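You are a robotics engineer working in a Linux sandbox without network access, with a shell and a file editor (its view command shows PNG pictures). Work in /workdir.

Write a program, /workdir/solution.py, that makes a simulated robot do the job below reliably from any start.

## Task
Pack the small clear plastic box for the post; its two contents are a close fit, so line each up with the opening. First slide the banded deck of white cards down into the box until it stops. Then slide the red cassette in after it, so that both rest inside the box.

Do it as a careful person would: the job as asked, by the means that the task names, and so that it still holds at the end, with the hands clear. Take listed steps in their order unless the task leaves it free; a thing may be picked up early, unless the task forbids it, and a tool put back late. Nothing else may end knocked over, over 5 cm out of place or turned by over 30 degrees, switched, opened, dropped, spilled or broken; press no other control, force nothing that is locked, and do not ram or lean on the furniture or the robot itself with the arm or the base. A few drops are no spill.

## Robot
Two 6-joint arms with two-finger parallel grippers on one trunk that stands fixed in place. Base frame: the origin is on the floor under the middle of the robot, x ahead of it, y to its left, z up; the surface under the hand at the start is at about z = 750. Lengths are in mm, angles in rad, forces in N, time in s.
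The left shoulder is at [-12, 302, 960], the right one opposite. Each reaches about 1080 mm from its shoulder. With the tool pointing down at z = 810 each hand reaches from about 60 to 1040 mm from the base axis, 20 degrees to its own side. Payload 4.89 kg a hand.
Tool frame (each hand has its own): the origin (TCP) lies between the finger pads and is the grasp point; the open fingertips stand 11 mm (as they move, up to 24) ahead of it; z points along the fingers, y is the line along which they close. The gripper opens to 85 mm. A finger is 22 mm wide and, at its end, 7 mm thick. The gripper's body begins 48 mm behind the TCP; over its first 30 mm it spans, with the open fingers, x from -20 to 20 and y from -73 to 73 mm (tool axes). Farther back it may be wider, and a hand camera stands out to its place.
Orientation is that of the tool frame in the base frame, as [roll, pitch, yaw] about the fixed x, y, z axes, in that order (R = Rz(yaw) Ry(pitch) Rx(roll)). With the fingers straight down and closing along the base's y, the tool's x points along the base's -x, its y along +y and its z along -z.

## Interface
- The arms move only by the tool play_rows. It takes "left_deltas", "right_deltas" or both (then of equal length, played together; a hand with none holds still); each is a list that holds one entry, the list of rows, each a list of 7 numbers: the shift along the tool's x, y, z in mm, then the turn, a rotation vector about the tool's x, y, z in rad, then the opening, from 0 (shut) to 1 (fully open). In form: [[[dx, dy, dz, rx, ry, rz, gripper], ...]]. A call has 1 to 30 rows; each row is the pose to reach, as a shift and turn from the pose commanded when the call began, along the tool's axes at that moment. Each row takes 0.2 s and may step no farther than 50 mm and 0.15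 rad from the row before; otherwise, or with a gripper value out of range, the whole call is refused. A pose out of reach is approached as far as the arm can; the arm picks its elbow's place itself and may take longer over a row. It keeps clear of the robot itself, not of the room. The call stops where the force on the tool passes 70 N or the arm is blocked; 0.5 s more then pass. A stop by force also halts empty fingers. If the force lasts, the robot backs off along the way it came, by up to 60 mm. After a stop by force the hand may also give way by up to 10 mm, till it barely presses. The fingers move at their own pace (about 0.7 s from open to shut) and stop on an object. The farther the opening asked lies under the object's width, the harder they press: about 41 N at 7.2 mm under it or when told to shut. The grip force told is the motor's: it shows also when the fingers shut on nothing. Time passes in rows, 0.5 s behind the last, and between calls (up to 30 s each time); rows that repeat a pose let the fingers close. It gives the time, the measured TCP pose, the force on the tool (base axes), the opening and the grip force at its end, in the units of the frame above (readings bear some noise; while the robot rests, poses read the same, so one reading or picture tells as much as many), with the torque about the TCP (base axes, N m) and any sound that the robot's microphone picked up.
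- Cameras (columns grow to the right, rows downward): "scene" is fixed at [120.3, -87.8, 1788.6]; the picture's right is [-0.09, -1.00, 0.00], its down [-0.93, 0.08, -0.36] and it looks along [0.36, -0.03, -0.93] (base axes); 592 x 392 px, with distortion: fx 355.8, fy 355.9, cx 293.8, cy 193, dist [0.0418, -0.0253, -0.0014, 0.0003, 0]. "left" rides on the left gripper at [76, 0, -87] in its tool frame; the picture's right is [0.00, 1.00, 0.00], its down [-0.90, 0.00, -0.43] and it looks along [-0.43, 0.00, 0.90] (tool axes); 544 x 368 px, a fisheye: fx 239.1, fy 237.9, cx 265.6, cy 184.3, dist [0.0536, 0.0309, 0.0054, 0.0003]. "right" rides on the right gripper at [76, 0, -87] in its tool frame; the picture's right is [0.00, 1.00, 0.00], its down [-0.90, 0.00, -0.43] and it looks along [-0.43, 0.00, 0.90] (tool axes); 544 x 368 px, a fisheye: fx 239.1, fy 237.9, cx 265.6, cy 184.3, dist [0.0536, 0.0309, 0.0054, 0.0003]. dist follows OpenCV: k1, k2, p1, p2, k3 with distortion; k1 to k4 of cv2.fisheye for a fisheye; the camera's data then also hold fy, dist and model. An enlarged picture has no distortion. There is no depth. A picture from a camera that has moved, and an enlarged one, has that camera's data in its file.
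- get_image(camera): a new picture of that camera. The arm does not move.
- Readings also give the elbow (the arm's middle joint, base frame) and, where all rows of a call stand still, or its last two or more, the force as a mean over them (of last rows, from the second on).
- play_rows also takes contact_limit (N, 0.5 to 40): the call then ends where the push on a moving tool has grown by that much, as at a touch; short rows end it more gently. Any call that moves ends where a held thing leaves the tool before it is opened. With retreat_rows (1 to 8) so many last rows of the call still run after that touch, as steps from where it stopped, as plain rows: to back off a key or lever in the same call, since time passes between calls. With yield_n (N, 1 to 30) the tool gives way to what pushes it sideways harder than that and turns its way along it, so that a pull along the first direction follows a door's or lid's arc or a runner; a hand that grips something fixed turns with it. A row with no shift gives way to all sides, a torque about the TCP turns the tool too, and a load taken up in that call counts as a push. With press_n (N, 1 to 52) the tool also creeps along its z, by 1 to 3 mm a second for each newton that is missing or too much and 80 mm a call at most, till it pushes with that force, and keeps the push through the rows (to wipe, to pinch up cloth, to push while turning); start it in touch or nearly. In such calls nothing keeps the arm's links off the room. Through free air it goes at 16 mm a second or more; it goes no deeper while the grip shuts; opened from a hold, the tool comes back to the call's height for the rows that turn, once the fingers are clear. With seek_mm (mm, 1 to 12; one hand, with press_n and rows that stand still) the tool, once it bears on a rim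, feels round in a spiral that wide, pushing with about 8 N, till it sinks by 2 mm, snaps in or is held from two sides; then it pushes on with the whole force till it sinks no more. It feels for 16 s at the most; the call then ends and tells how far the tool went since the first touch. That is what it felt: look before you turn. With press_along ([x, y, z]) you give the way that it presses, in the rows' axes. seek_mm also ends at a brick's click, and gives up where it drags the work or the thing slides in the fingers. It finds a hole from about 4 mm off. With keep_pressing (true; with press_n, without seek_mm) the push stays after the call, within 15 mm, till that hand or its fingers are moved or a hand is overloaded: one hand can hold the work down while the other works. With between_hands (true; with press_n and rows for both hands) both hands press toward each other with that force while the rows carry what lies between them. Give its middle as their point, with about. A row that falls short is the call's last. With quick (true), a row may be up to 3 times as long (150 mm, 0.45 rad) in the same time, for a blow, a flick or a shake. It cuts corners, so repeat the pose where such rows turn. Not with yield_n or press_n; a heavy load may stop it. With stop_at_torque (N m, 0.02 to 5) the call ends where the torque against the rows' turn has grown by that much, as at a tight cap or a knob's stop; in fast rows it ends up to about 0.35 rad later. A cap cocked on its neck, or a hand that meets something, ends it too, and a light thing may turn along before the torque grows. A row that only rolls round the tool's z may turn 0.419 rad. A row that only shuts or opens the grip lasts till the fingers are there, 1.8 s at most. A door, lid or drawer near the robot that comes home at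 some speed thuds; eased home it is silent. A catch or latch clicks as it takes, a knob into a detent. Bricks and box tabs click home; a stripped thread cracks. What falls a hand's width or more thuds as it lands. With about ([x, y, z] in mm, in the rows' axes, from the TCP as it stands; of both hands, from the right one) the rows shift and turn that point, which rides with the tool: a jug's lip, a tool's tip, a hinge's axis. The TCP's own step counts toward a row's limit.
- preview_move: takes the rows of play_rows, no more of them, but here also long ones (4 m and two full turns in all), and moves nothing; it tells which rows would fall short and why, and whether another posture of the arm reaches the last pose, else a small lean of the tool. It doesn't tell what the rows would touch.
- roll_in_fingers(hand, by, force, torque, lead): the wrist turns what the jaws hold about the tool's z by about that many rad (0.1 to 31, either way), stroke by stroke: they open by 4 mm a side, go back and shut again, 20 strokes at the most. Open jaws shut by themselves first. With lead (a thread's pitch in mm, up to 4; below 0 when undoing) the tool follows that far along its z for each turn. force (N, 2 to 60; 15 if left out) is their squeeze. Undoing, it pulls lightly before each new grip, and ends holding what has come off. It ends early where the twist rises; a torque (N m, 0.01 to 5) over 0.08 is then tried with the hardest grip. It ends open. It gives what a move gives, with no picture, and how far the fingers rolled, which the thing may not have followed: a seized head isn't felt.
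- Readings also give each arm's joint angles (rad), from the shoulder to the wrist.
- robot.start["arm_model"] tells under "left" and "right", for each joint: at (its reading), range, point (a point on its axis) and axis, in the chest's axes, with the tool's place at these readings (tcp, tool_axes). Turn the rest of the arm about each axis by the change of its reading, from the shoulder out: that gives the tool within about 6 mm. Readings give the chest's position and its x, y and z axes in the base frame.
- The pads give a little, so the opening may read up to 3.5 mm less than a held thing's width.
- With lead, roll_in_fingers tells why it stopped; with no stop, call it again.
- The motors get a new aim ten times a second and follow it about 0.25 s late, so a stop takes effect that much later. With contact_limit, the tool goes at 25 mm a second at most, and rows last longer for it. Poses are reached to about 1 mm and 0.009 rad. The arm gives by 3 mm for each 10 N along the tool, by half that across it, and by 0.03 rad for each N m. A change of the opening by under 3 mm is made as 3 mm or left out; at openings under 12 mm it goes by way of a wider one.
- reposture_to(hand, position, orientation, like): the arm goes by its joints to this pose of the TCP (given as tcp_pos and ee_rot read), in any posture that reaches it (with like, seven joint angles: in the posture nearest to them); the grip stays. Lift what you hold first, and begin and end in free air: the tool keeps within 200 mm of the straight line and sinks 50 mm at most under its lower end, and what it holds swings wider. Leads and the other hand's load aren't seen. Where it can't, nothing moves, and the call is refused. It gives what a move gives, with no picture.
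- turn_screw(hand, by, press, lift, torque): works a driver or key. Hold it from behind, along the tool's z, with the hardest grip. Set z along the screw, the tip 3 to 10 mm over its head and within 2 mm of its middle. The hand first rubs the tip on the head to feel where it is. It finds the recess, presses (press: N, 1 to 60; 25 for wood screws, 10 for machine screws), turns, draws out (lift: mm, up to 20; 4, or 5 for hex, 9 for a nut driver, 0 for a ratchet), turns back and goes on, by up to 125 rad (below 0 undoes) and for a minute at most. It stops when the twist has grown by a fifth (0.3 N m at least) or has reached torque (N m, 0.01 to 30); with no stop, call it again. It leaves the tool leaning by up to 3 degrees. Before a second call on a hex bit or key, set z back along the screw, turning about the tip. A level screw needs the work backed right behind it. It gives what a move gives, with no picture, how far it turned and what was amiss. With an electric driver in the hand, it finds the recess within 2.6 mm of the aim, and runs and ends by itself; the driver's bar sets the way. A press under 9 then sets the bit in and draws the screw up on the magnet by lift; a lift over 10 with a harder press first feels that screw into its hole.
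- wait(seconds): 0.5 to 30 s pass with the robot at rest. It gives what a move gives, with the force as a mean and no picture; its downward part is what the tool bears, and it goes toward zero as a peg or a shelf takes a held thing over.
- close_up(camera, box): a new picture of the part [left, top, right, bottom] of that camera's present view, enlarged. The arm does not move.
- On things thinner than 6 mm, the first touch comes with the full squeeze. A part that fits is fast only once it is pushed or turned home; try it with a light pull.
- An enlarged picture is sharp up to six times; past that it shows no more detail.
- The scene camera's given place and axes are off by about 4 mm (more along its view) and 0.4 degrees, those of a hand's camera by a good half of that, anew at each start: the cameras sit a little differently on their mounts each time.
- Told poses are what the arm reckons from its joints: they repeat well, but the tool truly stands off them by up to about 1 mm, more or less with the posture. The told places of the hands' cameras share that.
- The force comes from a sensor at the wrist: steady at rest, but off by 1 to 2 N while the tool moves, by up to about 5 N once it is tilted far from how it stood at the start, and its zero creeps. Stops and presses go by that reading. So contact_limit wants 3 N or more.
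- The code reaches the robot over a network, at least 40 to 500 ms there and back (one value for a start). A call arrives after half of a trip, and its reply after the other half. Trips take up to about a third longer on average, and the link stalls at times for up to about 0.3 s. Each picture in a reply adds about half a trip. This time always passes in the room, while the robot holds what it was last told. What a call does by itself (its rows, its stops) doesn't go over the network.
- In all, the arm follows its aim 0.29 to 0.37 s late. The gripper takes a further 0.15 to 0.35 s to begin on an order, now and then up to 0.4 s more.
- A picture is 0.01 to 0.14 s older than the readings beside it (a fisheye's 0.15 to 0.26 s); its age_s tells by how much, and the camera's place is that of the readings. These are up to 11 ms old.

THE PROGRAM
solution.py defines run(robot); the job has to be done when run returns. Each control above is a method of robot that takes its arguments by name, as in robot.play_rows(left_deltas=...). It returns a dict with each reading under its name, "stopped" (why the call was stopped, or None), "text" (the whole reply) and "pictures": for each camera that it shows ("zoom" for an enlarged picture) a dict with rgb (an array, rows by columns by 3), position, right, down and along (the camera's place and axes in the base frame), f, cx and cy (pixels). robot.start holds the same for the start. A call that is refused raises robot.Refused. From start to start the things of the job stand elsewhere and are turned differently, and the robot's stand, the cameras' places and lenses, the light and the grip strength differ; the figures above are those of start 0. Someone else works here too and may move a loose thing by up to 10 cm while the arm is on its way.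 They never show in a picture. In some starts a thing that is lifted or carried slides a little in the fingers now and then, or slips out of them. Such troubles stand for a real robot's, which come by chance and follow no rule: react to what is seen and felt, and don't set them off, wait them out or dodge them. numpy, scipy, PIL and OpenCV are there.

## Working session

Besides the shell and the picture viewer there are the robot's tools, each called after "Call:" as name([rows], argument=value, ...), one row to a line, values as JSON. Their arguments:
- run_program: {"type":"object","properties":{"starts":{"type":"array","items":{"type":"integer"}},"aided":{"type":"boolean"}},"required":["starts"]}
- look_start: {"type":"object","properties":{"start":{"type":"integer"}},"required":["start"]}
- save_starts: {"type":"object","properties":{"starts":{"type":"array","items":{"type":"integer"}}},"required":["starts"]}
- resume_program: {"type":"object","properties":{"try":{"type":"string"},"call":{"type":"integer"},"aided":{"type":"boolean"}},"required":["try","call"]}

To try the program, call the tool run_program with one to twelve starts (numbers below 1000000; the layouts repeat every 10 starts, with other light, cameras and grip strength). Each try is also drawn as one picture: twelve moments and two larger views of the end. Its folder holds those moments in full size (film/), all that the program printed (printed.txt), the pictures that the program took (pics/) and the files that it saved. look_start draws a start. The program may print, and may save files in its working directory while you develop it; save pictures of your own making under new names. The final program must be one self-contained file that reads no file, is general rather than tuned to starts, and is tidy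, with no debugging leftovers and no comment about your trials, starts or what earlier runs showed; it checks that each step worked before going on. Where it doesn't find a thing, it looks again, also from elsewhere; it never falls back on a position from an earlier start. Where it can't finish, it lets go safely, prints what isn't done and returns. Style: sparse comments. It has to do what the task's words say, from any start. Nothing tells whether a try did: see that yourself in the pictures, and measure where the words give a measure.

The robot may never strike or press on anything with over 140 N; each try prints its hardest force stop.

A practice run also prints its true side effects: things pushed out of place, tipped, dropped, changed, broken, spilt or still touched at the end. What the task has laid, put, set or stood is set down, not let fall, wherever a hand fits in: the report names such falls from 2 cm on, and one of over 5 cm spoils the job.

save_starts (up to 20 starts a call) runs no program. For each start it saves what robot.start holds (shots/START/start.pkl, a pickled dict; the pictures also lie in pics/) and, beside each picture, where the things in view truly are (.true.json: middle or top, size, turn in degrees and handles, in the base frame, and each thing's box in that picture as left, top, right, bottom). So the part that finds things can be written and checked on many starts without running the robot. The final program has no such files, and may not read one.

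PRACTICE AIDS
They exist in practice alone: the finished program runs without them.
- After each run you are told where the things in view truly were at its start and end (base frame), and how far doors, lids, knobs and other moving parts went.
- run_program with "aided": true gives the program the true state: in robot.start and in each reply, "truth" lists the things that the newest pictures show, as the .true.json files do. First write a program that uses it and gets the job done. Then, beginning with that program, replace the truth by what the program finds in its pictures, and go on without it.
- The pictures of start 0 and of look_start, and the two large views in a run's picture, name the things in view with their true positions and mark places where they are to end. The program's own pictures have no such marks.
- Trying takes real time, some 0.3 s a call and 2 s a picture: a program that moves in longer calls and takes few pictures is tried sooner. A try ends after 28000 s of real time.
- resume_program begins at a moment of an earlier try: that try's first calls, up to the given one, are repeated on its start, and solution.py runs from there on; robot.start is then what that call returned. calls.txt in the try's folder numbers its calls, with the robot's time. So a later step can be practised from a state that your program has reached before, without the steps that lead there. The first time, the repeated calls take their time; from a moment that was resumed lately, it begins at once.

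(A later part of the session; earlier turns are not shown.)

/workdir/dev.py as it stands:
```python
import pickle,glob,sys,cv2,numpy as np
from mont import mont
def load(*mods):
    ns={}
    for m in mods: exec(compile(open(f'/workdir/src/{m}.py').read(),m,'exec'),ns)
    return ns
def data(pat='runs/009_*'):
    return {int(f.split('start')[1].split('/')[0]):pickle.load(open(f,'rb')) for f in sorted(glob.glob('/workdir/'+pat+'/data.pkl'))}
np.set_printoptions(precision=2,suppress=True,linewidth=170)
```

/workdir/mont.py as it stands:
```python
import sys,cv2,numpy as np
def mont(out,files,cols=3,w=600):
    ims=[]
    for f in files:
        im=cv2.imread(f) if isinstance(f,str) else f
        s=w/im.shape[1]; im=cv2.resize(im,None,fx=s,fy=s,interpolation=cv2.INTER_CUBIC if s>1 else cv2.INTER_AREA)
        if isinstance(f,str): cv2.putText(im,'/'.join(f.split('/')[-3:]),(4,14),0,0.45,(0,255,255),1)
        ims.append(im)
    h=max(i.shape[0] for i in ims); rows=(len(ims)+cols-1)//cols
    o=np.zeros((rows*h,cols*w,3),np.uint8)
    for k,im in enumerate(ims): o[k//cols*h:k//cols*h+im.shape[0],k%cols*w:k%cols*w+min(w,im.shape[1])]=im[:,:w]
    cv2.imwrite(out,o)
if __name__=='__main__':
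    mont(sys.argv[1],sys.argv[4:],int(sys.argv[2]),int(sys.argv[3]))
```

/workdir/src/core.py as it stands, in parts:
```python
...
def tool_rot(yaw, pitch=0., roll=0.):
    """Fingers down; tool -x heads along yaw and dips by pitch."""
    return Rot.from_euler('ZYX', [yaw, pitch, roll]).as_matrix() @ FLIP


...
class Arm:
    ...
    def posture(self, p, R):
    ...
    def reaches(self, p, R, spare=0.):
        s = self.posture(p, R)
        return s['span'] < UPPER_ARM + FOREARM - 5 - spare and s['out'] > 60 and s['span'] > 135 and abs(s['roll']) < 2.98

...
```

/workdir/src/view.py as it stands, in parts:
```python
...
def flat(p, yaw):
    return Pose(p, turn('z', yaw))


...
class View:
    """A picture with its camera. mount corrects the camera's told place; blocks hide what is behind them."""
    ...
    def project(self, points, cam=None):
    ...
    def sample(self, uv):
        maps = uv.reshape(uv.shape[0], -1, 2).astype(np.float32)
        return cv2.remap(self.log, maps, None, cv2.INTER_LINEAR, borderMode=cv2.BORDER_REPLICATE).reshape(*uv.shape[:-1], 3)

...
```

```bash
cd /workdir && python3 t_box.py; ls runs/009_start20 runs/009_start20/pics; python3 mont.py pics/m.png 3 620 shots/*/pics/000_scene.png 2>&1 | tail -3; ls shots/0 shots/0/pics; nproc
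```

```text
20 mount [ 2.19  1.32 -2.33] [-0.1  -0.08 -0.11] box [ 1.15 -0.11  0.57] 0.07 dims [114.64  66.9   36.98] w 0.84 rms 0.154
21 mount [ 0.7  -3.44 -4.35] [0.12 0.05 0.05] box [-0.34 -0.55  1.45] 0.04 dims [115.21  67.21  37.17] w 0.86 rms 0.138
22 mount [ 0.99  1.91 -0.52] [ 0.14 -0.22 -0.08] box [-0.26 -0.96  1.15] -0.12 dims [115.37  67.25  37.23] w 0.82 rms 0.154
23 mount [ 0.34 -1.31  0.25] [-0.1   0.18  0.09] box [-0.15  0.31  1.11] -0.1 dims [114.42  66.74  36.82] w 0.83 rms 0.156
26 mount [-0.92 -0.35 -0.55] [-0.06 -0.02 -0.28] box [ 0.12 -0.13  1.63] 0.1 dims [114.79  66.92  36.94] w 0.82 rms 0.165
27 mount [ 1.06  0.84 -0.98] [-0.29  0.06  0.04] box [1.3  0.33 1.01] -0.08 dims [114.8   66.98  37.  ] w 0.82 rms 0.158
28 mount [-0.13 -1.72 -0.02] [ 0.03  0.11 -0.  ] box [0.05 0.32 0.99] -0.01 dims [114.59  66.85  37.06] w 0.86 rms 0.134
29 mount [ 0.63  1.02 -0.19] [ 0.02  0.17 -0.09] box [-0.39  0.73  0.96] -0.14 dims [114.32  66.7   36.97] w 0.85 rms 0.15
34 mount [-1.16 -0.56  1.68] [ 0.02 -0.06 -0.08] box [ 0.64 -0.33  0.84] -0.06 dims [114.94  67.03  37.07] w 0.84 rms 0.158
runs/009_start20:
calls.txt
data.pkl
film
film.png
pics
printed.txt
solution.py

runs/009_start20/pics:
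000_left.json
000_left.png
000_right.json
000_right.png
000_scene.json
000_scene.png
003_scene.json
003_scene.png
004_left.json
004_left.png
005_right.json
005_right.png
006_zoom.json
006_zoom.png
007_zoom.json
007_zoom.png
008_zoom.json
008_zoom.png
009_zoom.json
009_zoom.png
010_zoom.json
010_zoom.png
011_zoom.json
011_zoom.png
012_zoom.json
012_zoom.png
015_zoom.json
015_zoom.png
017_zoom.json
017_zoom.png
020_zoom.json
020_zoom.png
022_zoom.json
022_zoom.png
024_zoom.json
024_zoom.png
027_zoom.json
027_zoom.png
029_zoom.json
029_zoom.png
032_zoom.json
032_zoom.png
034_zoom.json
034_zoom.png
037_zoom.json
037_zoom.png
039_zoom.json
039_zoom.png
041_zoom.json
041_zoom.png
045_zoom.json
045_zoom.png
047_zoom.json
047_zoom.png
shots/0:
pics
start.pkl

shots/0/pics:
000_left.json
000_left.png
000_left.true.json
000_right.json
000_right.png
000_right.true.json
000_scene.json
000_scene.png
000_scene.true.json
2
```

View /workdir/pics/m.png

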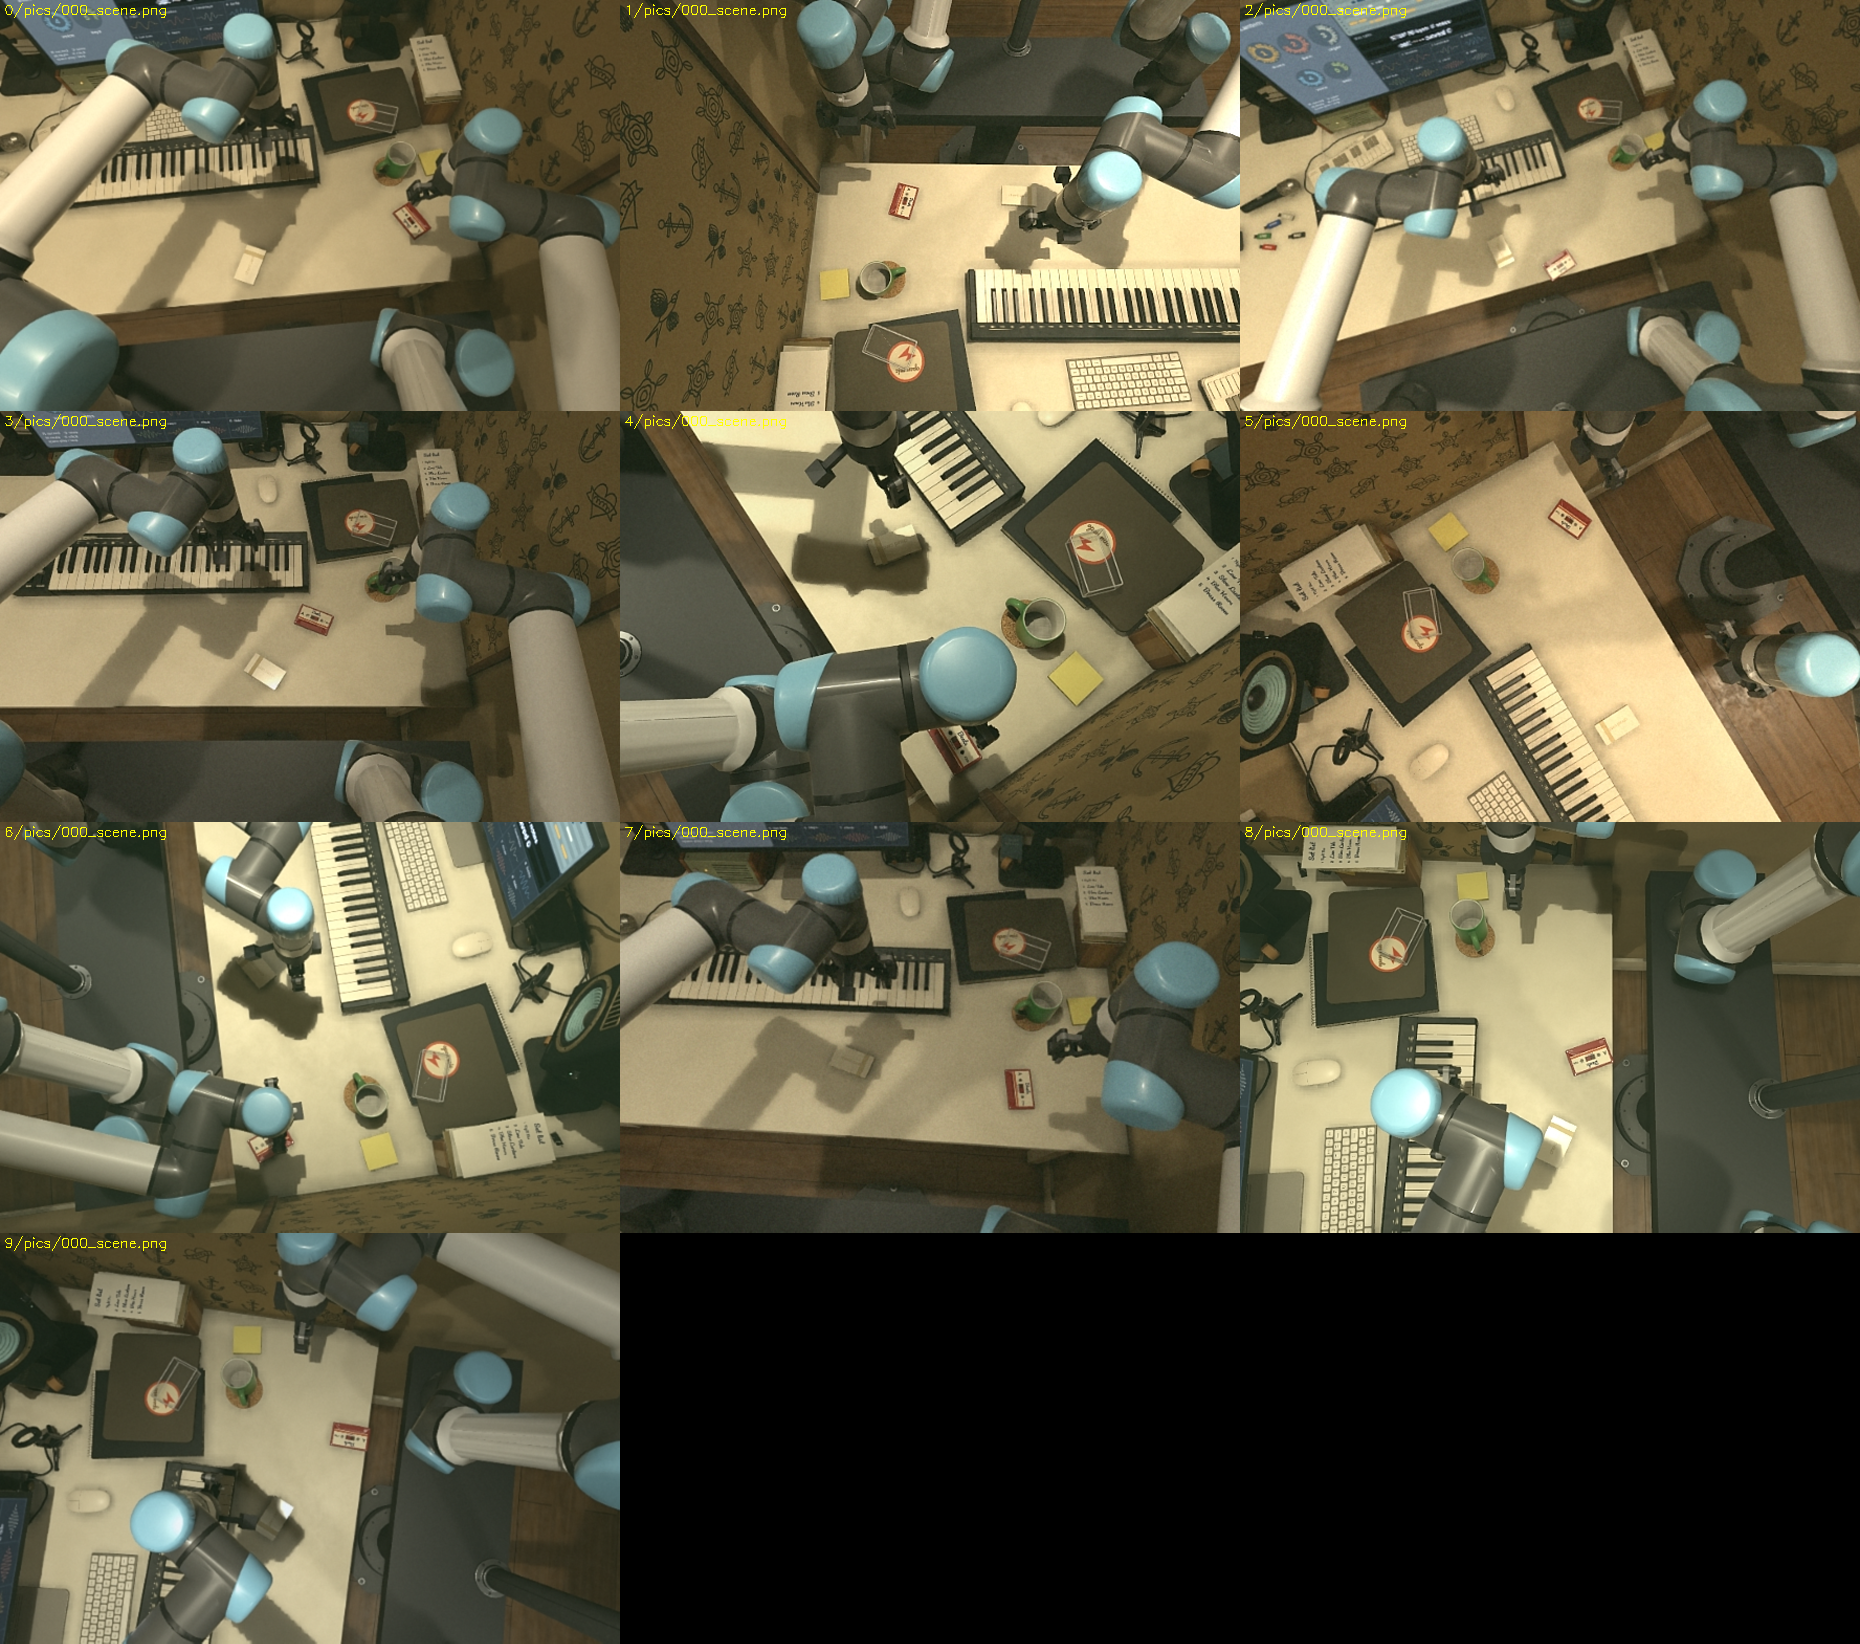

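```bash
cd /workdir && python3 mont.py pics/m2.png 4 480 runs/009_start20/pics/0{06,07,08,09,12,15,17,20,22,24,27,29,32,34,37,39,41,45,47}_zoom.png; cat shots/0/pics/000_scene.true.json | head -c 3000
```

```text
{"time_s": 0.0, "things": [{"name": "banded card deck", "centre": [343.0, 55.0, 755.0], "size": [100.0, 58.0, 11.0], "yaw": -24.0, "tilt": 0, "foot_top_z": [750.0, 761.0], "box": [223, 234, 255, 273]}, {"name": "clear card box", "top": [762.0, -358.0, 784.0], "size": [110.0, 62.0], "yaw": -110.0}, {"name": "cassette", "centre": [430.0, -417.0, 755.0], "size": [100.0, 64.0, 10.0], "yaw": 29.0, "tilt": 0, "foot_top_z": [750.0, 759.0], "box": [375, 192, 412, 230]}, {"name": "fourth octave f key", "centre": [626.0, -35.0, 799.0], "handles": [[592.0, -38.0, 805.0]], "moves": "turns", "axis": [0.02, -1.0, 0.0], "pivot": [725.0, 553.0, 799.0], "now": -0.0, "shut_open": [0.0, 3.0], "box": [259, 135, 269, 173]}, {"name": "fourth octave g key", "centre": [628.0, -60.0, 799.0], "handles": [[592.0, -62.0, 805.0]], "moves": "turns", "axis": [0.02, -1.0, 0.0], "pivot": [725.0, 553.0, 799.0], "now": -0.0, "shut_open": [0.0, 3.0], "box": [266, 134, 277, 173]}, {"name": "fourth octave e key", "centre": [627.0, -15.0, 799.0], "handles": [[591.0, -14.0, 805.0]], "moves": "turns", "axis": [0.02, -1.0, 0.0], "pivot": [725.0, 553.0, 799.0], "now": -0.0, "shut_open": [0.0, 3.0], "box": [252, 144, 260, 174]}, {"name": "fourth octave a key", "centre": [629.0, -86.0, 799.0], "handles": [[593.0, -86.0, 805.0]], "moves": "turns", "axis": [0.02, -1.0, 0.0], "pivot": [725.0, 553.0, 799.0], "now": -0.0, "shut_open": [0.0, 3.0], "box": [275, 133, 284, 172]}, {"name": "fourth octave d key", "centre": [628.0, 11.0, 799.0], "handles": [[590.0, 10.0, 805.0]], "moves": "turns", "axis": [0.02, -1.0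, 0.0], "pivot": [725.0, 553.0, 799.0], "now": -0.0, "shut_open": [0.0, 3.0], "box": [244, 137, 253, 175]}, {"name": "fourth octave f sharp key", "centre": [660.0, -45.0, 804.0], "handles": [[638.0, -45.0, 815.0]], "moves": "turns", "axis": [0.02, -1.0, 0.0], "pivot": [725.0, 553.0, 799.0], "now": -0.0, "shut_open": [0.0, 3.0], "box": [262, 133, 268, 159]}, {"name": "fourth octave d sharp key", "centre": [659.0, -3.0, 804.0], "handles": [[637.0, -3.0, 815.0]], "moves": "turns", "axis": [0.02, -1.0, 0.0], "pivot": [725.0, 553.0, 799.0], "now": -0.0, "shut_open": [0.0, 3.0], "box": [250, 145, 255, 160]}, {"name": "fourth octave g sharp key", "centre": [661.0, -72.0, 804.0], "handles": [[638.0, -73.0, 815.0]], "moves": "turns", "axis": [0.02, -1.0, 0.0], "pivot": [725.0, 553.0, 799.0], "now": -0.0, "shut_open": [0.0, 3.0], "box": [271, 133, 277, 158]}, {"name": "fourth octave b key", "centre": [628.0, -111.0, 799.0], "handles": [[593.0, -110.0, 805.0]], "moves": "turns", "axis": [0.02, -1.0, 0.0], "pivot": [725.0, 553.0, 799.0], "now": -0.0, "shut_open": [0.0, 3.0], "box": [283, 133, 292, 171]}, {"name": "fourth octave c key", "centre": [626.0, 37.0, 799.0], "handles": [[590.0, 34.0, 805.0]], "moves": "turns", "axis": [0.02, -1.0, 0.0], "pivot": [725.0, 553.0, 799.0], "now": -0.0, "shut_open": [0.0, 3.0], "box": [235, 137, 245, 176]}, {"name": "fourth octave a sharp key", "centre": [662.0, -10
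```

View /workdir/pics/m2.png

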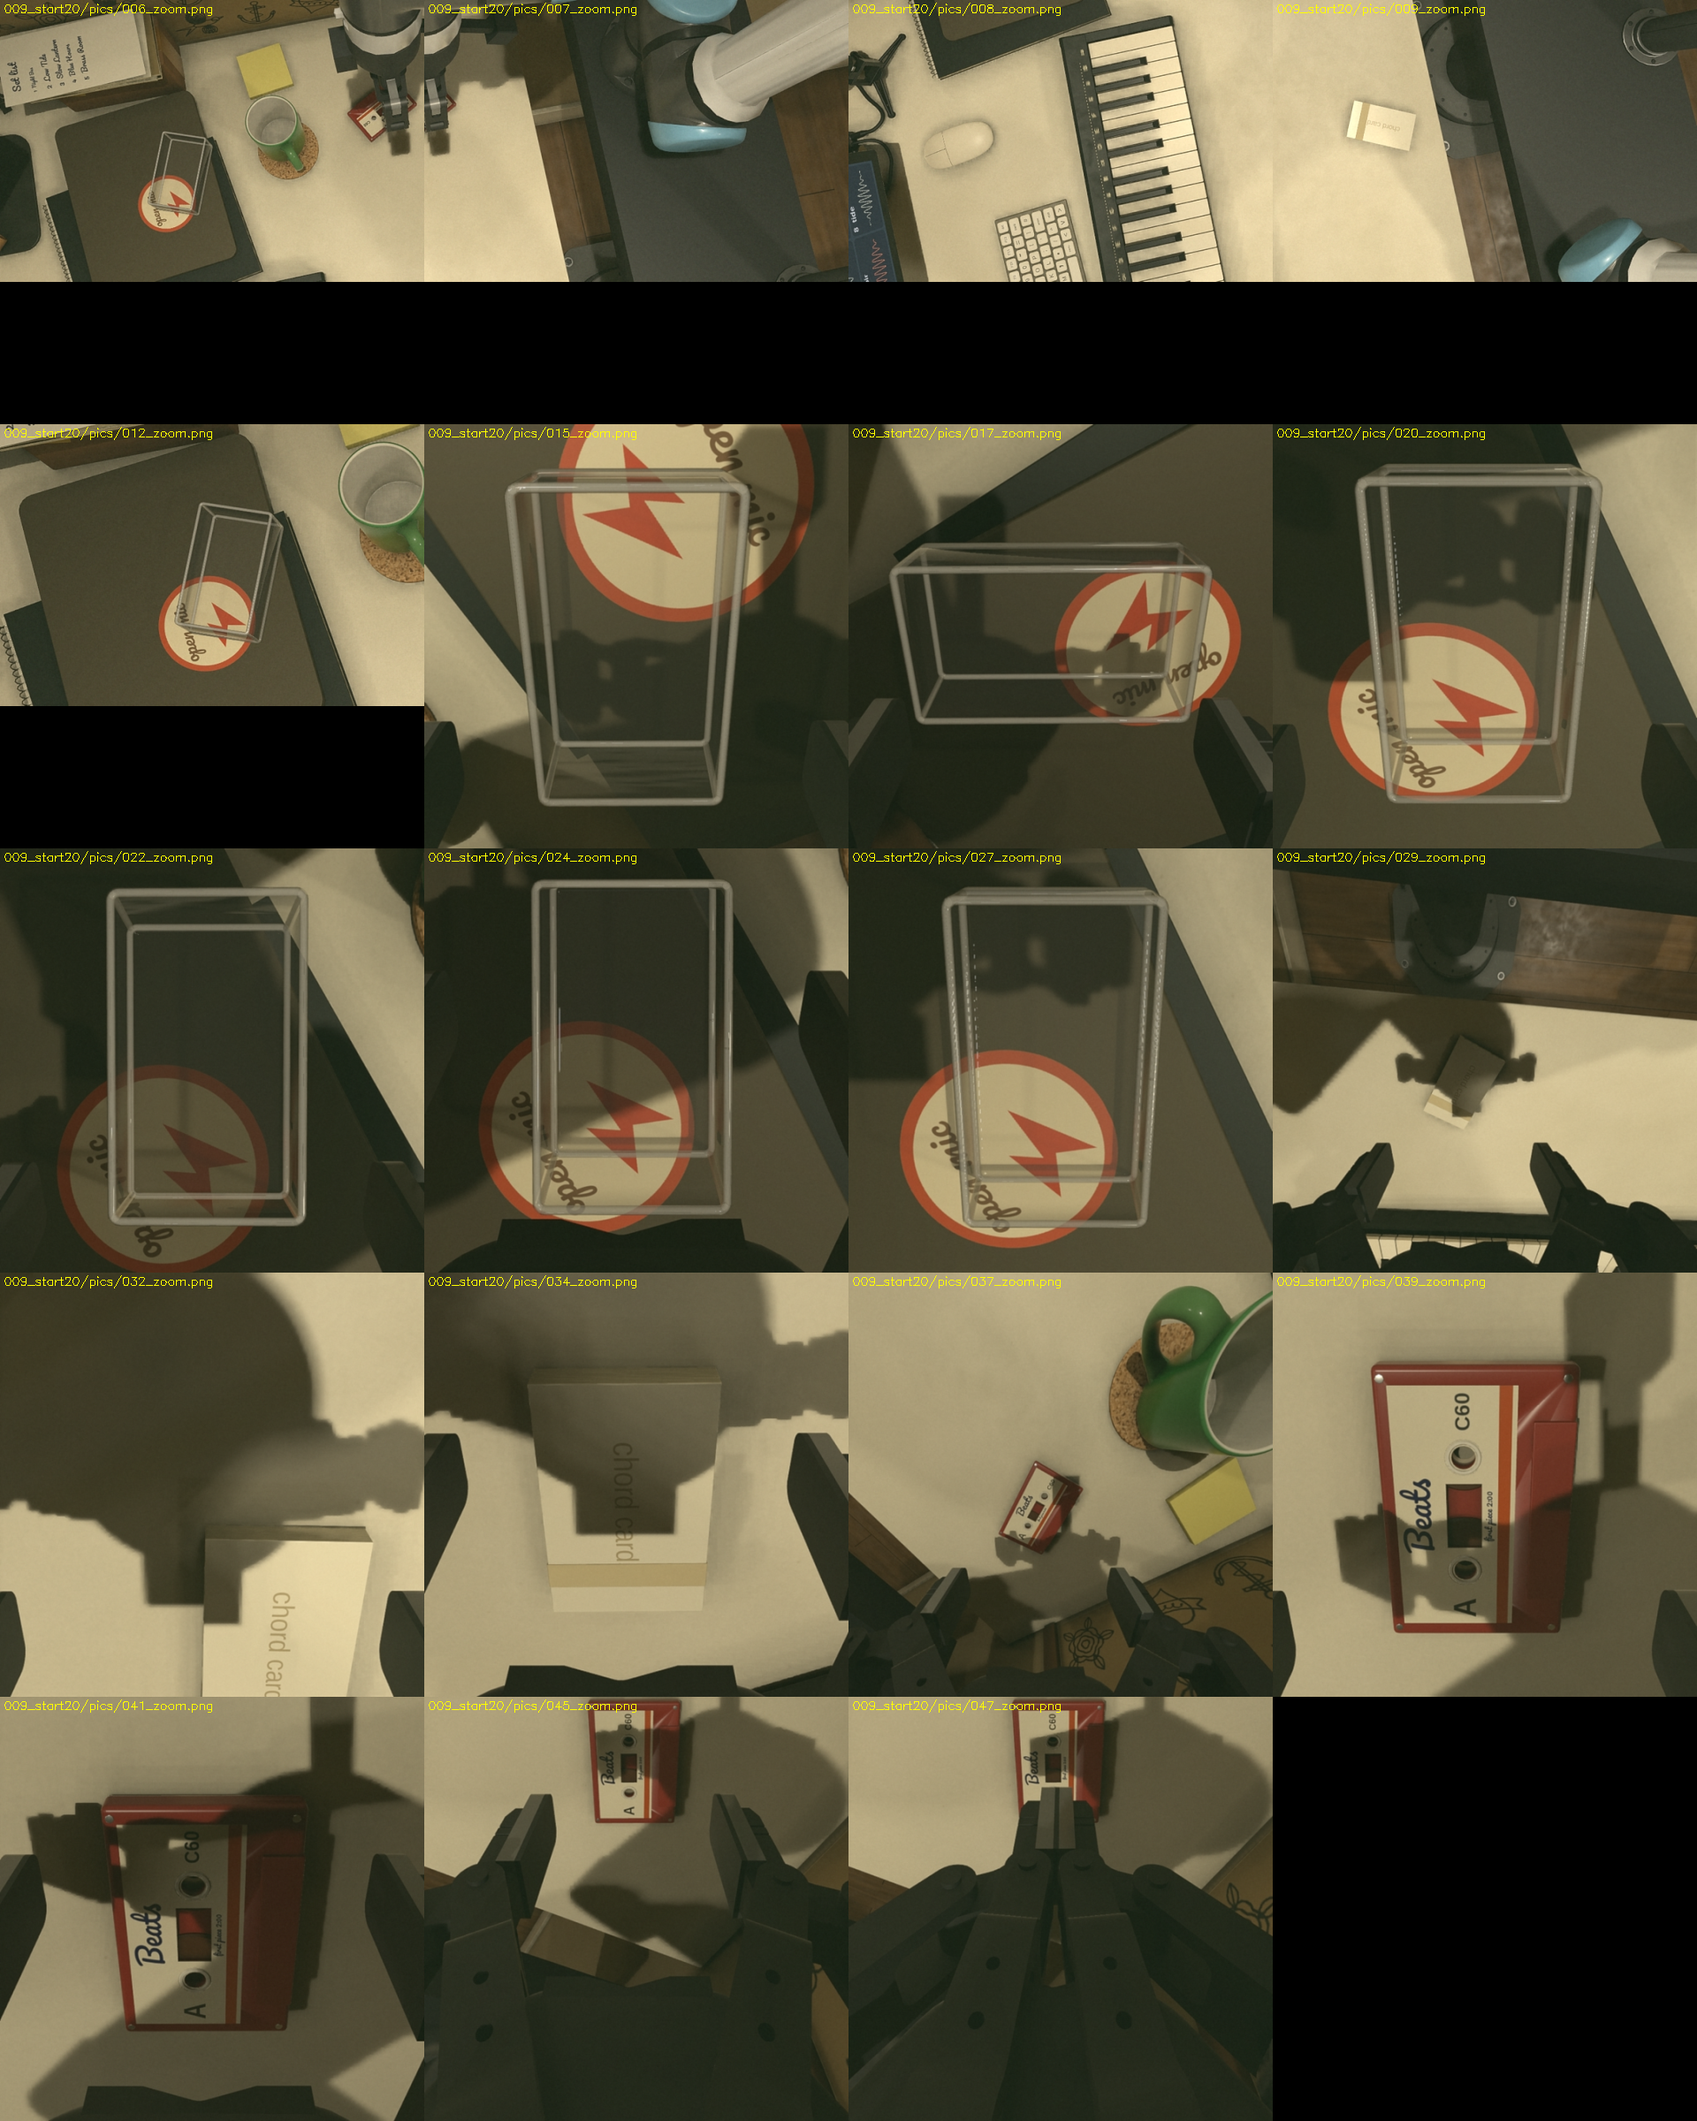

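```bash
cd /workdir && cat > t_reach.py <<'E'
from dev import *
globals().update(load('core'))
class Rb: start=pickle.load(open('shots/5/start.pkl','rb'))
A=Arm(Rb,'right'); print(A.base)
C=np.array([1062,-358,843.])
for yaw in (70,-110):
  u=np.array([np.cos(np.radians(yaw)),np.sin(np.radians(yaw)),0])
  for pitch in (-40,-25,-10,0,17,25,40):
    out=None
    for roll in sorted(range(-40,41),key=abs):
        R=tool_rot(*np.radians([yaw,pitch,roll])); p=C-u*28+[0,0,abs(np.sin(np.radians(roll)))*32]
        if A.reaches(p,R): out=(roll,A.posture(p,R)['wrist'],p);break
    print(yaw,pitch,out)
C=np.array([762,-358,843.])
for yaw,pitch in((70,25),(-110,25),(-110,0),(70,0)):
    u=np.array([np.cos(np.radians(yaw)),np.sin(np.radians(yaw)),0]);print(yaw,pitch,A.posture(C-28*u,tool_rot(*np.radians([yaw,pitch,0])))['wrist'])
E
python3 t_reach.py; cat runs/006_start10/printed.txt | tail -30
```

```text
[  60.1 -420.1  960.2]
70 -40 (-7, array([ 843.97, -624.44, 1007.71]), array([1052.42, -384.31,  846.9 ]))
70 -25 (-12, array([ 851.39, -574.33, 1035.07]), array([1052.42, -384.31,  849.65]))
70 -10 (-18, array([ 858.84, -517.87, 1045.58]), array([1052.42, -384.31,  852.89]))
70 0 (-22, array([ 864.34, -480.01, 1043.12]), array([1052.42, -384.31,  854.99]))
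70 17 (-30, array([ 869.02, -419.42, 1017.45]), array([1052.42, -384.31,  859.  ]))
70 25 (-34, array([ 869.66, -395.04,  996.72]), array([1052.42, -384.31,  860.89]))
70 40 None
-110 -40 None
-110 -25 None
-110 -10 (36, array([ 869.72, -388.33, 1002.16]), array([1071.58, -331.69,  861.81]))
-110 0 (30, array([ 869.38, -423.89, 1020.83]), array([1071.58, -331.69,  859.  ]))
-110 17 (21, array([ 865.67, -489.79, 1028.21]), array([1071.58, -331.69,  854.47]))
-110 25 (18, array([ 861.2 , -519.31, 1020.15]), array([1071.58, -331.69,  852.89]))
-110 40 (12, array([ 856.23, -571.77,  993.19]), array([1071.58, -331.69,  849.65]))
70 25 [ 688.24 -421.92 1077.95]
-110 25 [ 610.98 -537.95 1055.91]
-110 0 [ 663.16 -458.98 1085.  ]
70 0 [ 634.36 -502.71 1085.  ]
  File "solution.py", line 26, in move
    s.play(h,[[*(d*(i+1)/n),*(rv*(i+1)/n),s.grip[h]] for i in range(min(n,30))],**kw)
    ~~~~~~^^^^^^^^^^^^^^^^^^^^^^^^^^^^^^^^^^^^^^^^^^^^^^^^^^^^^^^^^^^^^^^^^^^^^^^^^^^
  File "solution.py", line 17, in play
    if s.last['stopped'] and 'contact_limit' not in kw: raise RuntimeError(s.last['text'])
                                                        ^^^^^^^^^^^^^^^^^^^^^^^^^^^^^^^^^^
RuntimeError: time_s: 44.0
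left_tcp_pos: [450.0, 400.0, 1049.6]
left_ee_rot: [3.141, 0.002, 3.14]
left_force: [0.0, -0.1, -0.3]
left_wrist_torque: [0.02, 0.01, 0.0]
left_finger_gap: 85.1
left_grip_force: 0.0
left_joint angles: [-0.298, -0.281, 0.0, 2.049, 1.77, 1.571, -0.3]
left_elbow: [-51.1, 379.0, 1368.0]
right_tcp_pos: [768.2, -341.1, 855.3]
right_ee_rot: [-3.14, -0.445, 1.222]
right_force: [0.0, 1.5, -0.1]
right_wrist_torque: [-0.17, -0.01, -0.03]
right_finger_gap: 67.0
right_grip_force: 0.0
right_joint angles: [-0.229, 0.623, 0.0, 1.597, 2.274, 1.129, 1.702]
right_elbow: [303.0, -469.0, 1305.0]
right joints allow a turn about the tool's z of: [1.222, -4.712]
the right forearm leant on something, up to 40 N
chest position: [0.0, 0.2, 960.1]
chest axes: [[1.0, 0.0, 0.0], [0.0, 1.0, -0.0002], [0.0, 0.0002, 1.0]]
hardest press of base, trunk or arm so far: 35 N
stops so far: 1
stopped in row 2 (right hand): the arm was blocked; the commanded pose is now the measured one
```

```bash
cd /workdir && cat > t_rect.py <<'E'
from dev import *
globals().update(load('core','view','fit'))
D=data(); ims=[]
for name,top in(('banded card deck',761),('cassette',759.5)):
  for s in list(D)[:10]:
    ds=[d for d in D[s] if d['tag']==name]
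    d=ds[-1]; t=d['truth'][name]; P=flat([*t['centre'][:2],top],np.radians(t['yaw']))
    g=np.stack([*np.meshgrid(np.arange(-65,65,.35),np.arange(-45,45,.35)),np.zeros((258,372))],-1)
    v=View(d['pic']); uv=v.project(P(g)).astype(np.float32)
    im=cv2.remap(v.rgb,uv,None,cv2.INTER_LINEAR); ims.append(np.clip(im[...,::-1].astype(float)*(150/np.median(im))**.7,0,255).astype(np.uint8))
    L=v.sample(uv)
    if name[0]=='b': print(s,t['yaw'],(L[70:190,:,0]-L[70:190,:,2]).mean(0)[20:-20:11])
    else: print(s,t['yaw'],(L[...,0]-L[...,1])[:,150:220].mean(1)[20:-20:8])
mont('pics/m.png',ims,5,372)
E
python3 t_rect.py
```

```text
20 -25.0 [0.35 0.44 0.34 0.34 0.34 0.34 0.35 0.35 0.36 0.38 0.38 0.39 0.4  0.4  0.41 0.41 0.42 0.35 0.33 0.33 0.34 0.47 0.48 0.47 0.33 0.32 0.32 0.32 0.33 0.33 0.33]
21 87.0 [0.45 0.43 0.42 0.56 0.52 0.52 0.51 0.5  0.5  0.5  0.5  0.49 0.49 0.47 0.47 0.47 0.47 0.47 0.47 0.4  0.39 0.39 0.4  0.53 0.54 0.54 0.39 0.39 0.39 0.39 0.39]
22 -168.0 [0.13 0.13 0.13 0.13 0.13 0.13 0.13 0.13 0.13 0.13 0.13 0.13 0.13 0.13 0.18 0.21 0.22 0.22 0.22 0.22 0.23 0.24 0.42 0.42 0.42 0.26 0.26 0.26 0.26 0.45 0.45]
23 56.0 [0.38 0.38 0.38 0.38 0.38 0.38 0.38 0.38 0.39 0.39 0.39 0.39 0.39 0.39 0.4  0.39 0.4  0.41 0.49 0.51 0.55 0.55 0.6  0.6  0.59 0.54 0.52 0.41 0.37 0.37 0.37]
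26 124.0 [0.36 0.36 0.36 0.36 0.36 0.36 0.36 0.36 0.36 0.38 0.37 0.36 0.37 0.45 0.45 0.44 0.44 0.45 0.44 0.45 0.47 0.48 0.54 0.53 0.51 0.46 0.46 0.45 0.45 0.39 0.35]
27 -107.0 [0.3  0.3  0.3  0.3  0.3  0.3  0.3  0.3  0.3  0.31 0.3  0.31 0.33 0.4  0.4  0.39 0.39 0.39 0.41 0.43 0.43 0.43 0.45 0.5  0.49 0.48 0.42 0.42 0.42 0.43 0.36]
28 -113.0 [0.38 0.38 0.35 0.35 0.35 0.35 0.35 0.37 0.36 0.36 0.38 0.37 0.36 0.36 0.35 0.36 0.36 0.36 0.35 0.35 0.36 0.48 0.48 0.48 0.34 0.37 0.4  0.44 0.55 0.41 0.42]
29 66.0 [0.41 0.42 0.49 0.46 0.46 0.47 0.46 0.45 0.44 0.45 0.46 0.44 0.44 0.44 0.45 0.44 0.44 0.37 0.39 0.37 0.37 0.39 0.52 0.52 0.51 0.37 0.37 0.37 0.38 0.38 0.38]
34 167.0 [0.34 0.34 0.33 0.33 0.33 0.33 0.33 0.33 0.34 0.34 0.33 0.36 0.36 0.35 0.36 0.35 0.35 0.37 0.38 0.4  0.42 0.44 0.5  0.51 0.49 0.44 0.43 0.43 0.47 0.43 0.37]
35 3.0 [0.62 0.63 0.63 0.63 0.63 0.63 0.63 0.64 0.64 0.64 0.64 0.64 0.64 0.64 0.64 0.64 0.64 0.62 0.63 0.62 0.6  0.62 0.69 0.69 0.69 0.63 0.63 0.62 0.63 0.54 0.52]
20 29.0 [ 0.02 -0.01 -0.03  0.2   0.34  0.34  0.34  0.34  0.38  0.36  0.15  0.43  0.06  0.06  0.16  0.28  0.35  0.3   0.07  0.07  0.02  0.01  0.06  0.07  0.7   0.3   0.08  0.08]
21 -15.0 [0.07 0.05 0.04 0.15 0.15 0.14 0.14 0.15 0.17 0.12 0.67 0.27 0.09 0.37 0.38 0.39 0.39 0.2  0.1  0.06 0.05 0.07 0.06 0.15 0.73 0.1  0.1  0.1 ]
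22 108.0 [ 0.04  0.04  0.04  0.71  0.71  0.71  0.71  0.7   0.7   0.62  0.51  0.65  0.04  0.05  0.01 -0.05 -0.05 -0.08  0.04  0.04 -0.05 -0.07  0.01  0.03  0.11  0.05  0.    0.03]
23 -112.0 [0.09 0.09 0.08 0.73 0.73 0.73 0.73 0.72 0.72 0.67 0.55 0.62 0.08 0.09 0.29 0.37 0.37 0.36 0.09 0.09 0.04 0.04 0.08 0.08 0.73 0.54 0.08 0.08]
26 22.0 [ 0.   -0.02  0.24  0.3   0.3   0.3   0.29  0.29  0.3   0.09  0.38  0.07  0.07  0.19  0.32  0.35  0.3   0.09  0.09  0.03  0.06  0.08  0.08  0.18  0.69  0.1   0.1   0.1 ]
27 -175.0 [ 0.06  0.06  0.08  0.68  0.68  0.68  0.68  0.6   0.67  0.08  0.66  0.13  0.05  0.21  0.32  0.26  0.23  0.1   0.03 -0.07 -0.05 -0.01 -0.02  0.03  0.04 -0.04 -0.02 -0.  ]
28 21.0 [0.1  0.1  0.59 0.74 0.74 0.7  0.42 0.4  0.43 0.11 0.48 0.11 0.09 0.3  0.31 0.31 0.32 0.16 0.11 0.07 0.08 0.09 0.09 0.15 0.73 0.1  0.1  0.1 ]
29 -2.0 [ 0.04  0.    0.33  0.44  0.44  0.44  0.44  0.42  0.43  0.14  0.55  0.09  0.08  0.23  0.25  0.25  0.18  0.09  0.09 -0.03  0.01  0.07  0.06  0.41  0.49  0.08  0.09  0.09]
34 -93.0 [-0.06 -0.08 -0.08  0.02  0.02  0.02  0.02  0.03  0.04  0.05  0.12  0.11 -0.05  0.   -0.11 -0.1  -0.09 -0.1   0.04  0.04 -0.06 -0.07  0.01  0.03  0.32  0.26 -0.01  0.04]
35 -66.0 [0.16 0.14 0.12 0.44 0.44 0.43 0.45 0.44 0.37 0.39 0.23 0.54 0.16 0.15 0.14 0.22 0.3  0.41 0.24 0.17 0.15 0.15 0.13 0.15 0.17 0.85 0.36 0.17]/workdir/t_rect.py:10: RuntimeWarning: divide by zero encountered in scalar divide
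  im=cv2.remap(v.rgb,uv,None,cv2.INTER_LINEAR); ims.append(np.clip(im[...,::-1].astype(float)*(150/np.median(im))**.7,0,255).astype(np.uint8))
/workdir/t_rect.py:10: RuntimeWarning: invalid value encountered in multiply
  im=cv2.remap(v.rgb,uv,None,cv2.INTER_LINEAR); ims.append(np.clip(im[...,::-1].astype(float)*(150/np.median(im))**.7,0,255).astype(np.uint8))
/workdir/t_rect.py:10: RuntimeWarning: invalid value encountered in cast
  im=cv2.remap(v.rgb,uv,None,cv2.INTER_LINEAR); ims.append(np.clip(im[...,::-1].astype(float)*(150/np.median(im))**.7,0,255).astype(np.uint8))
```

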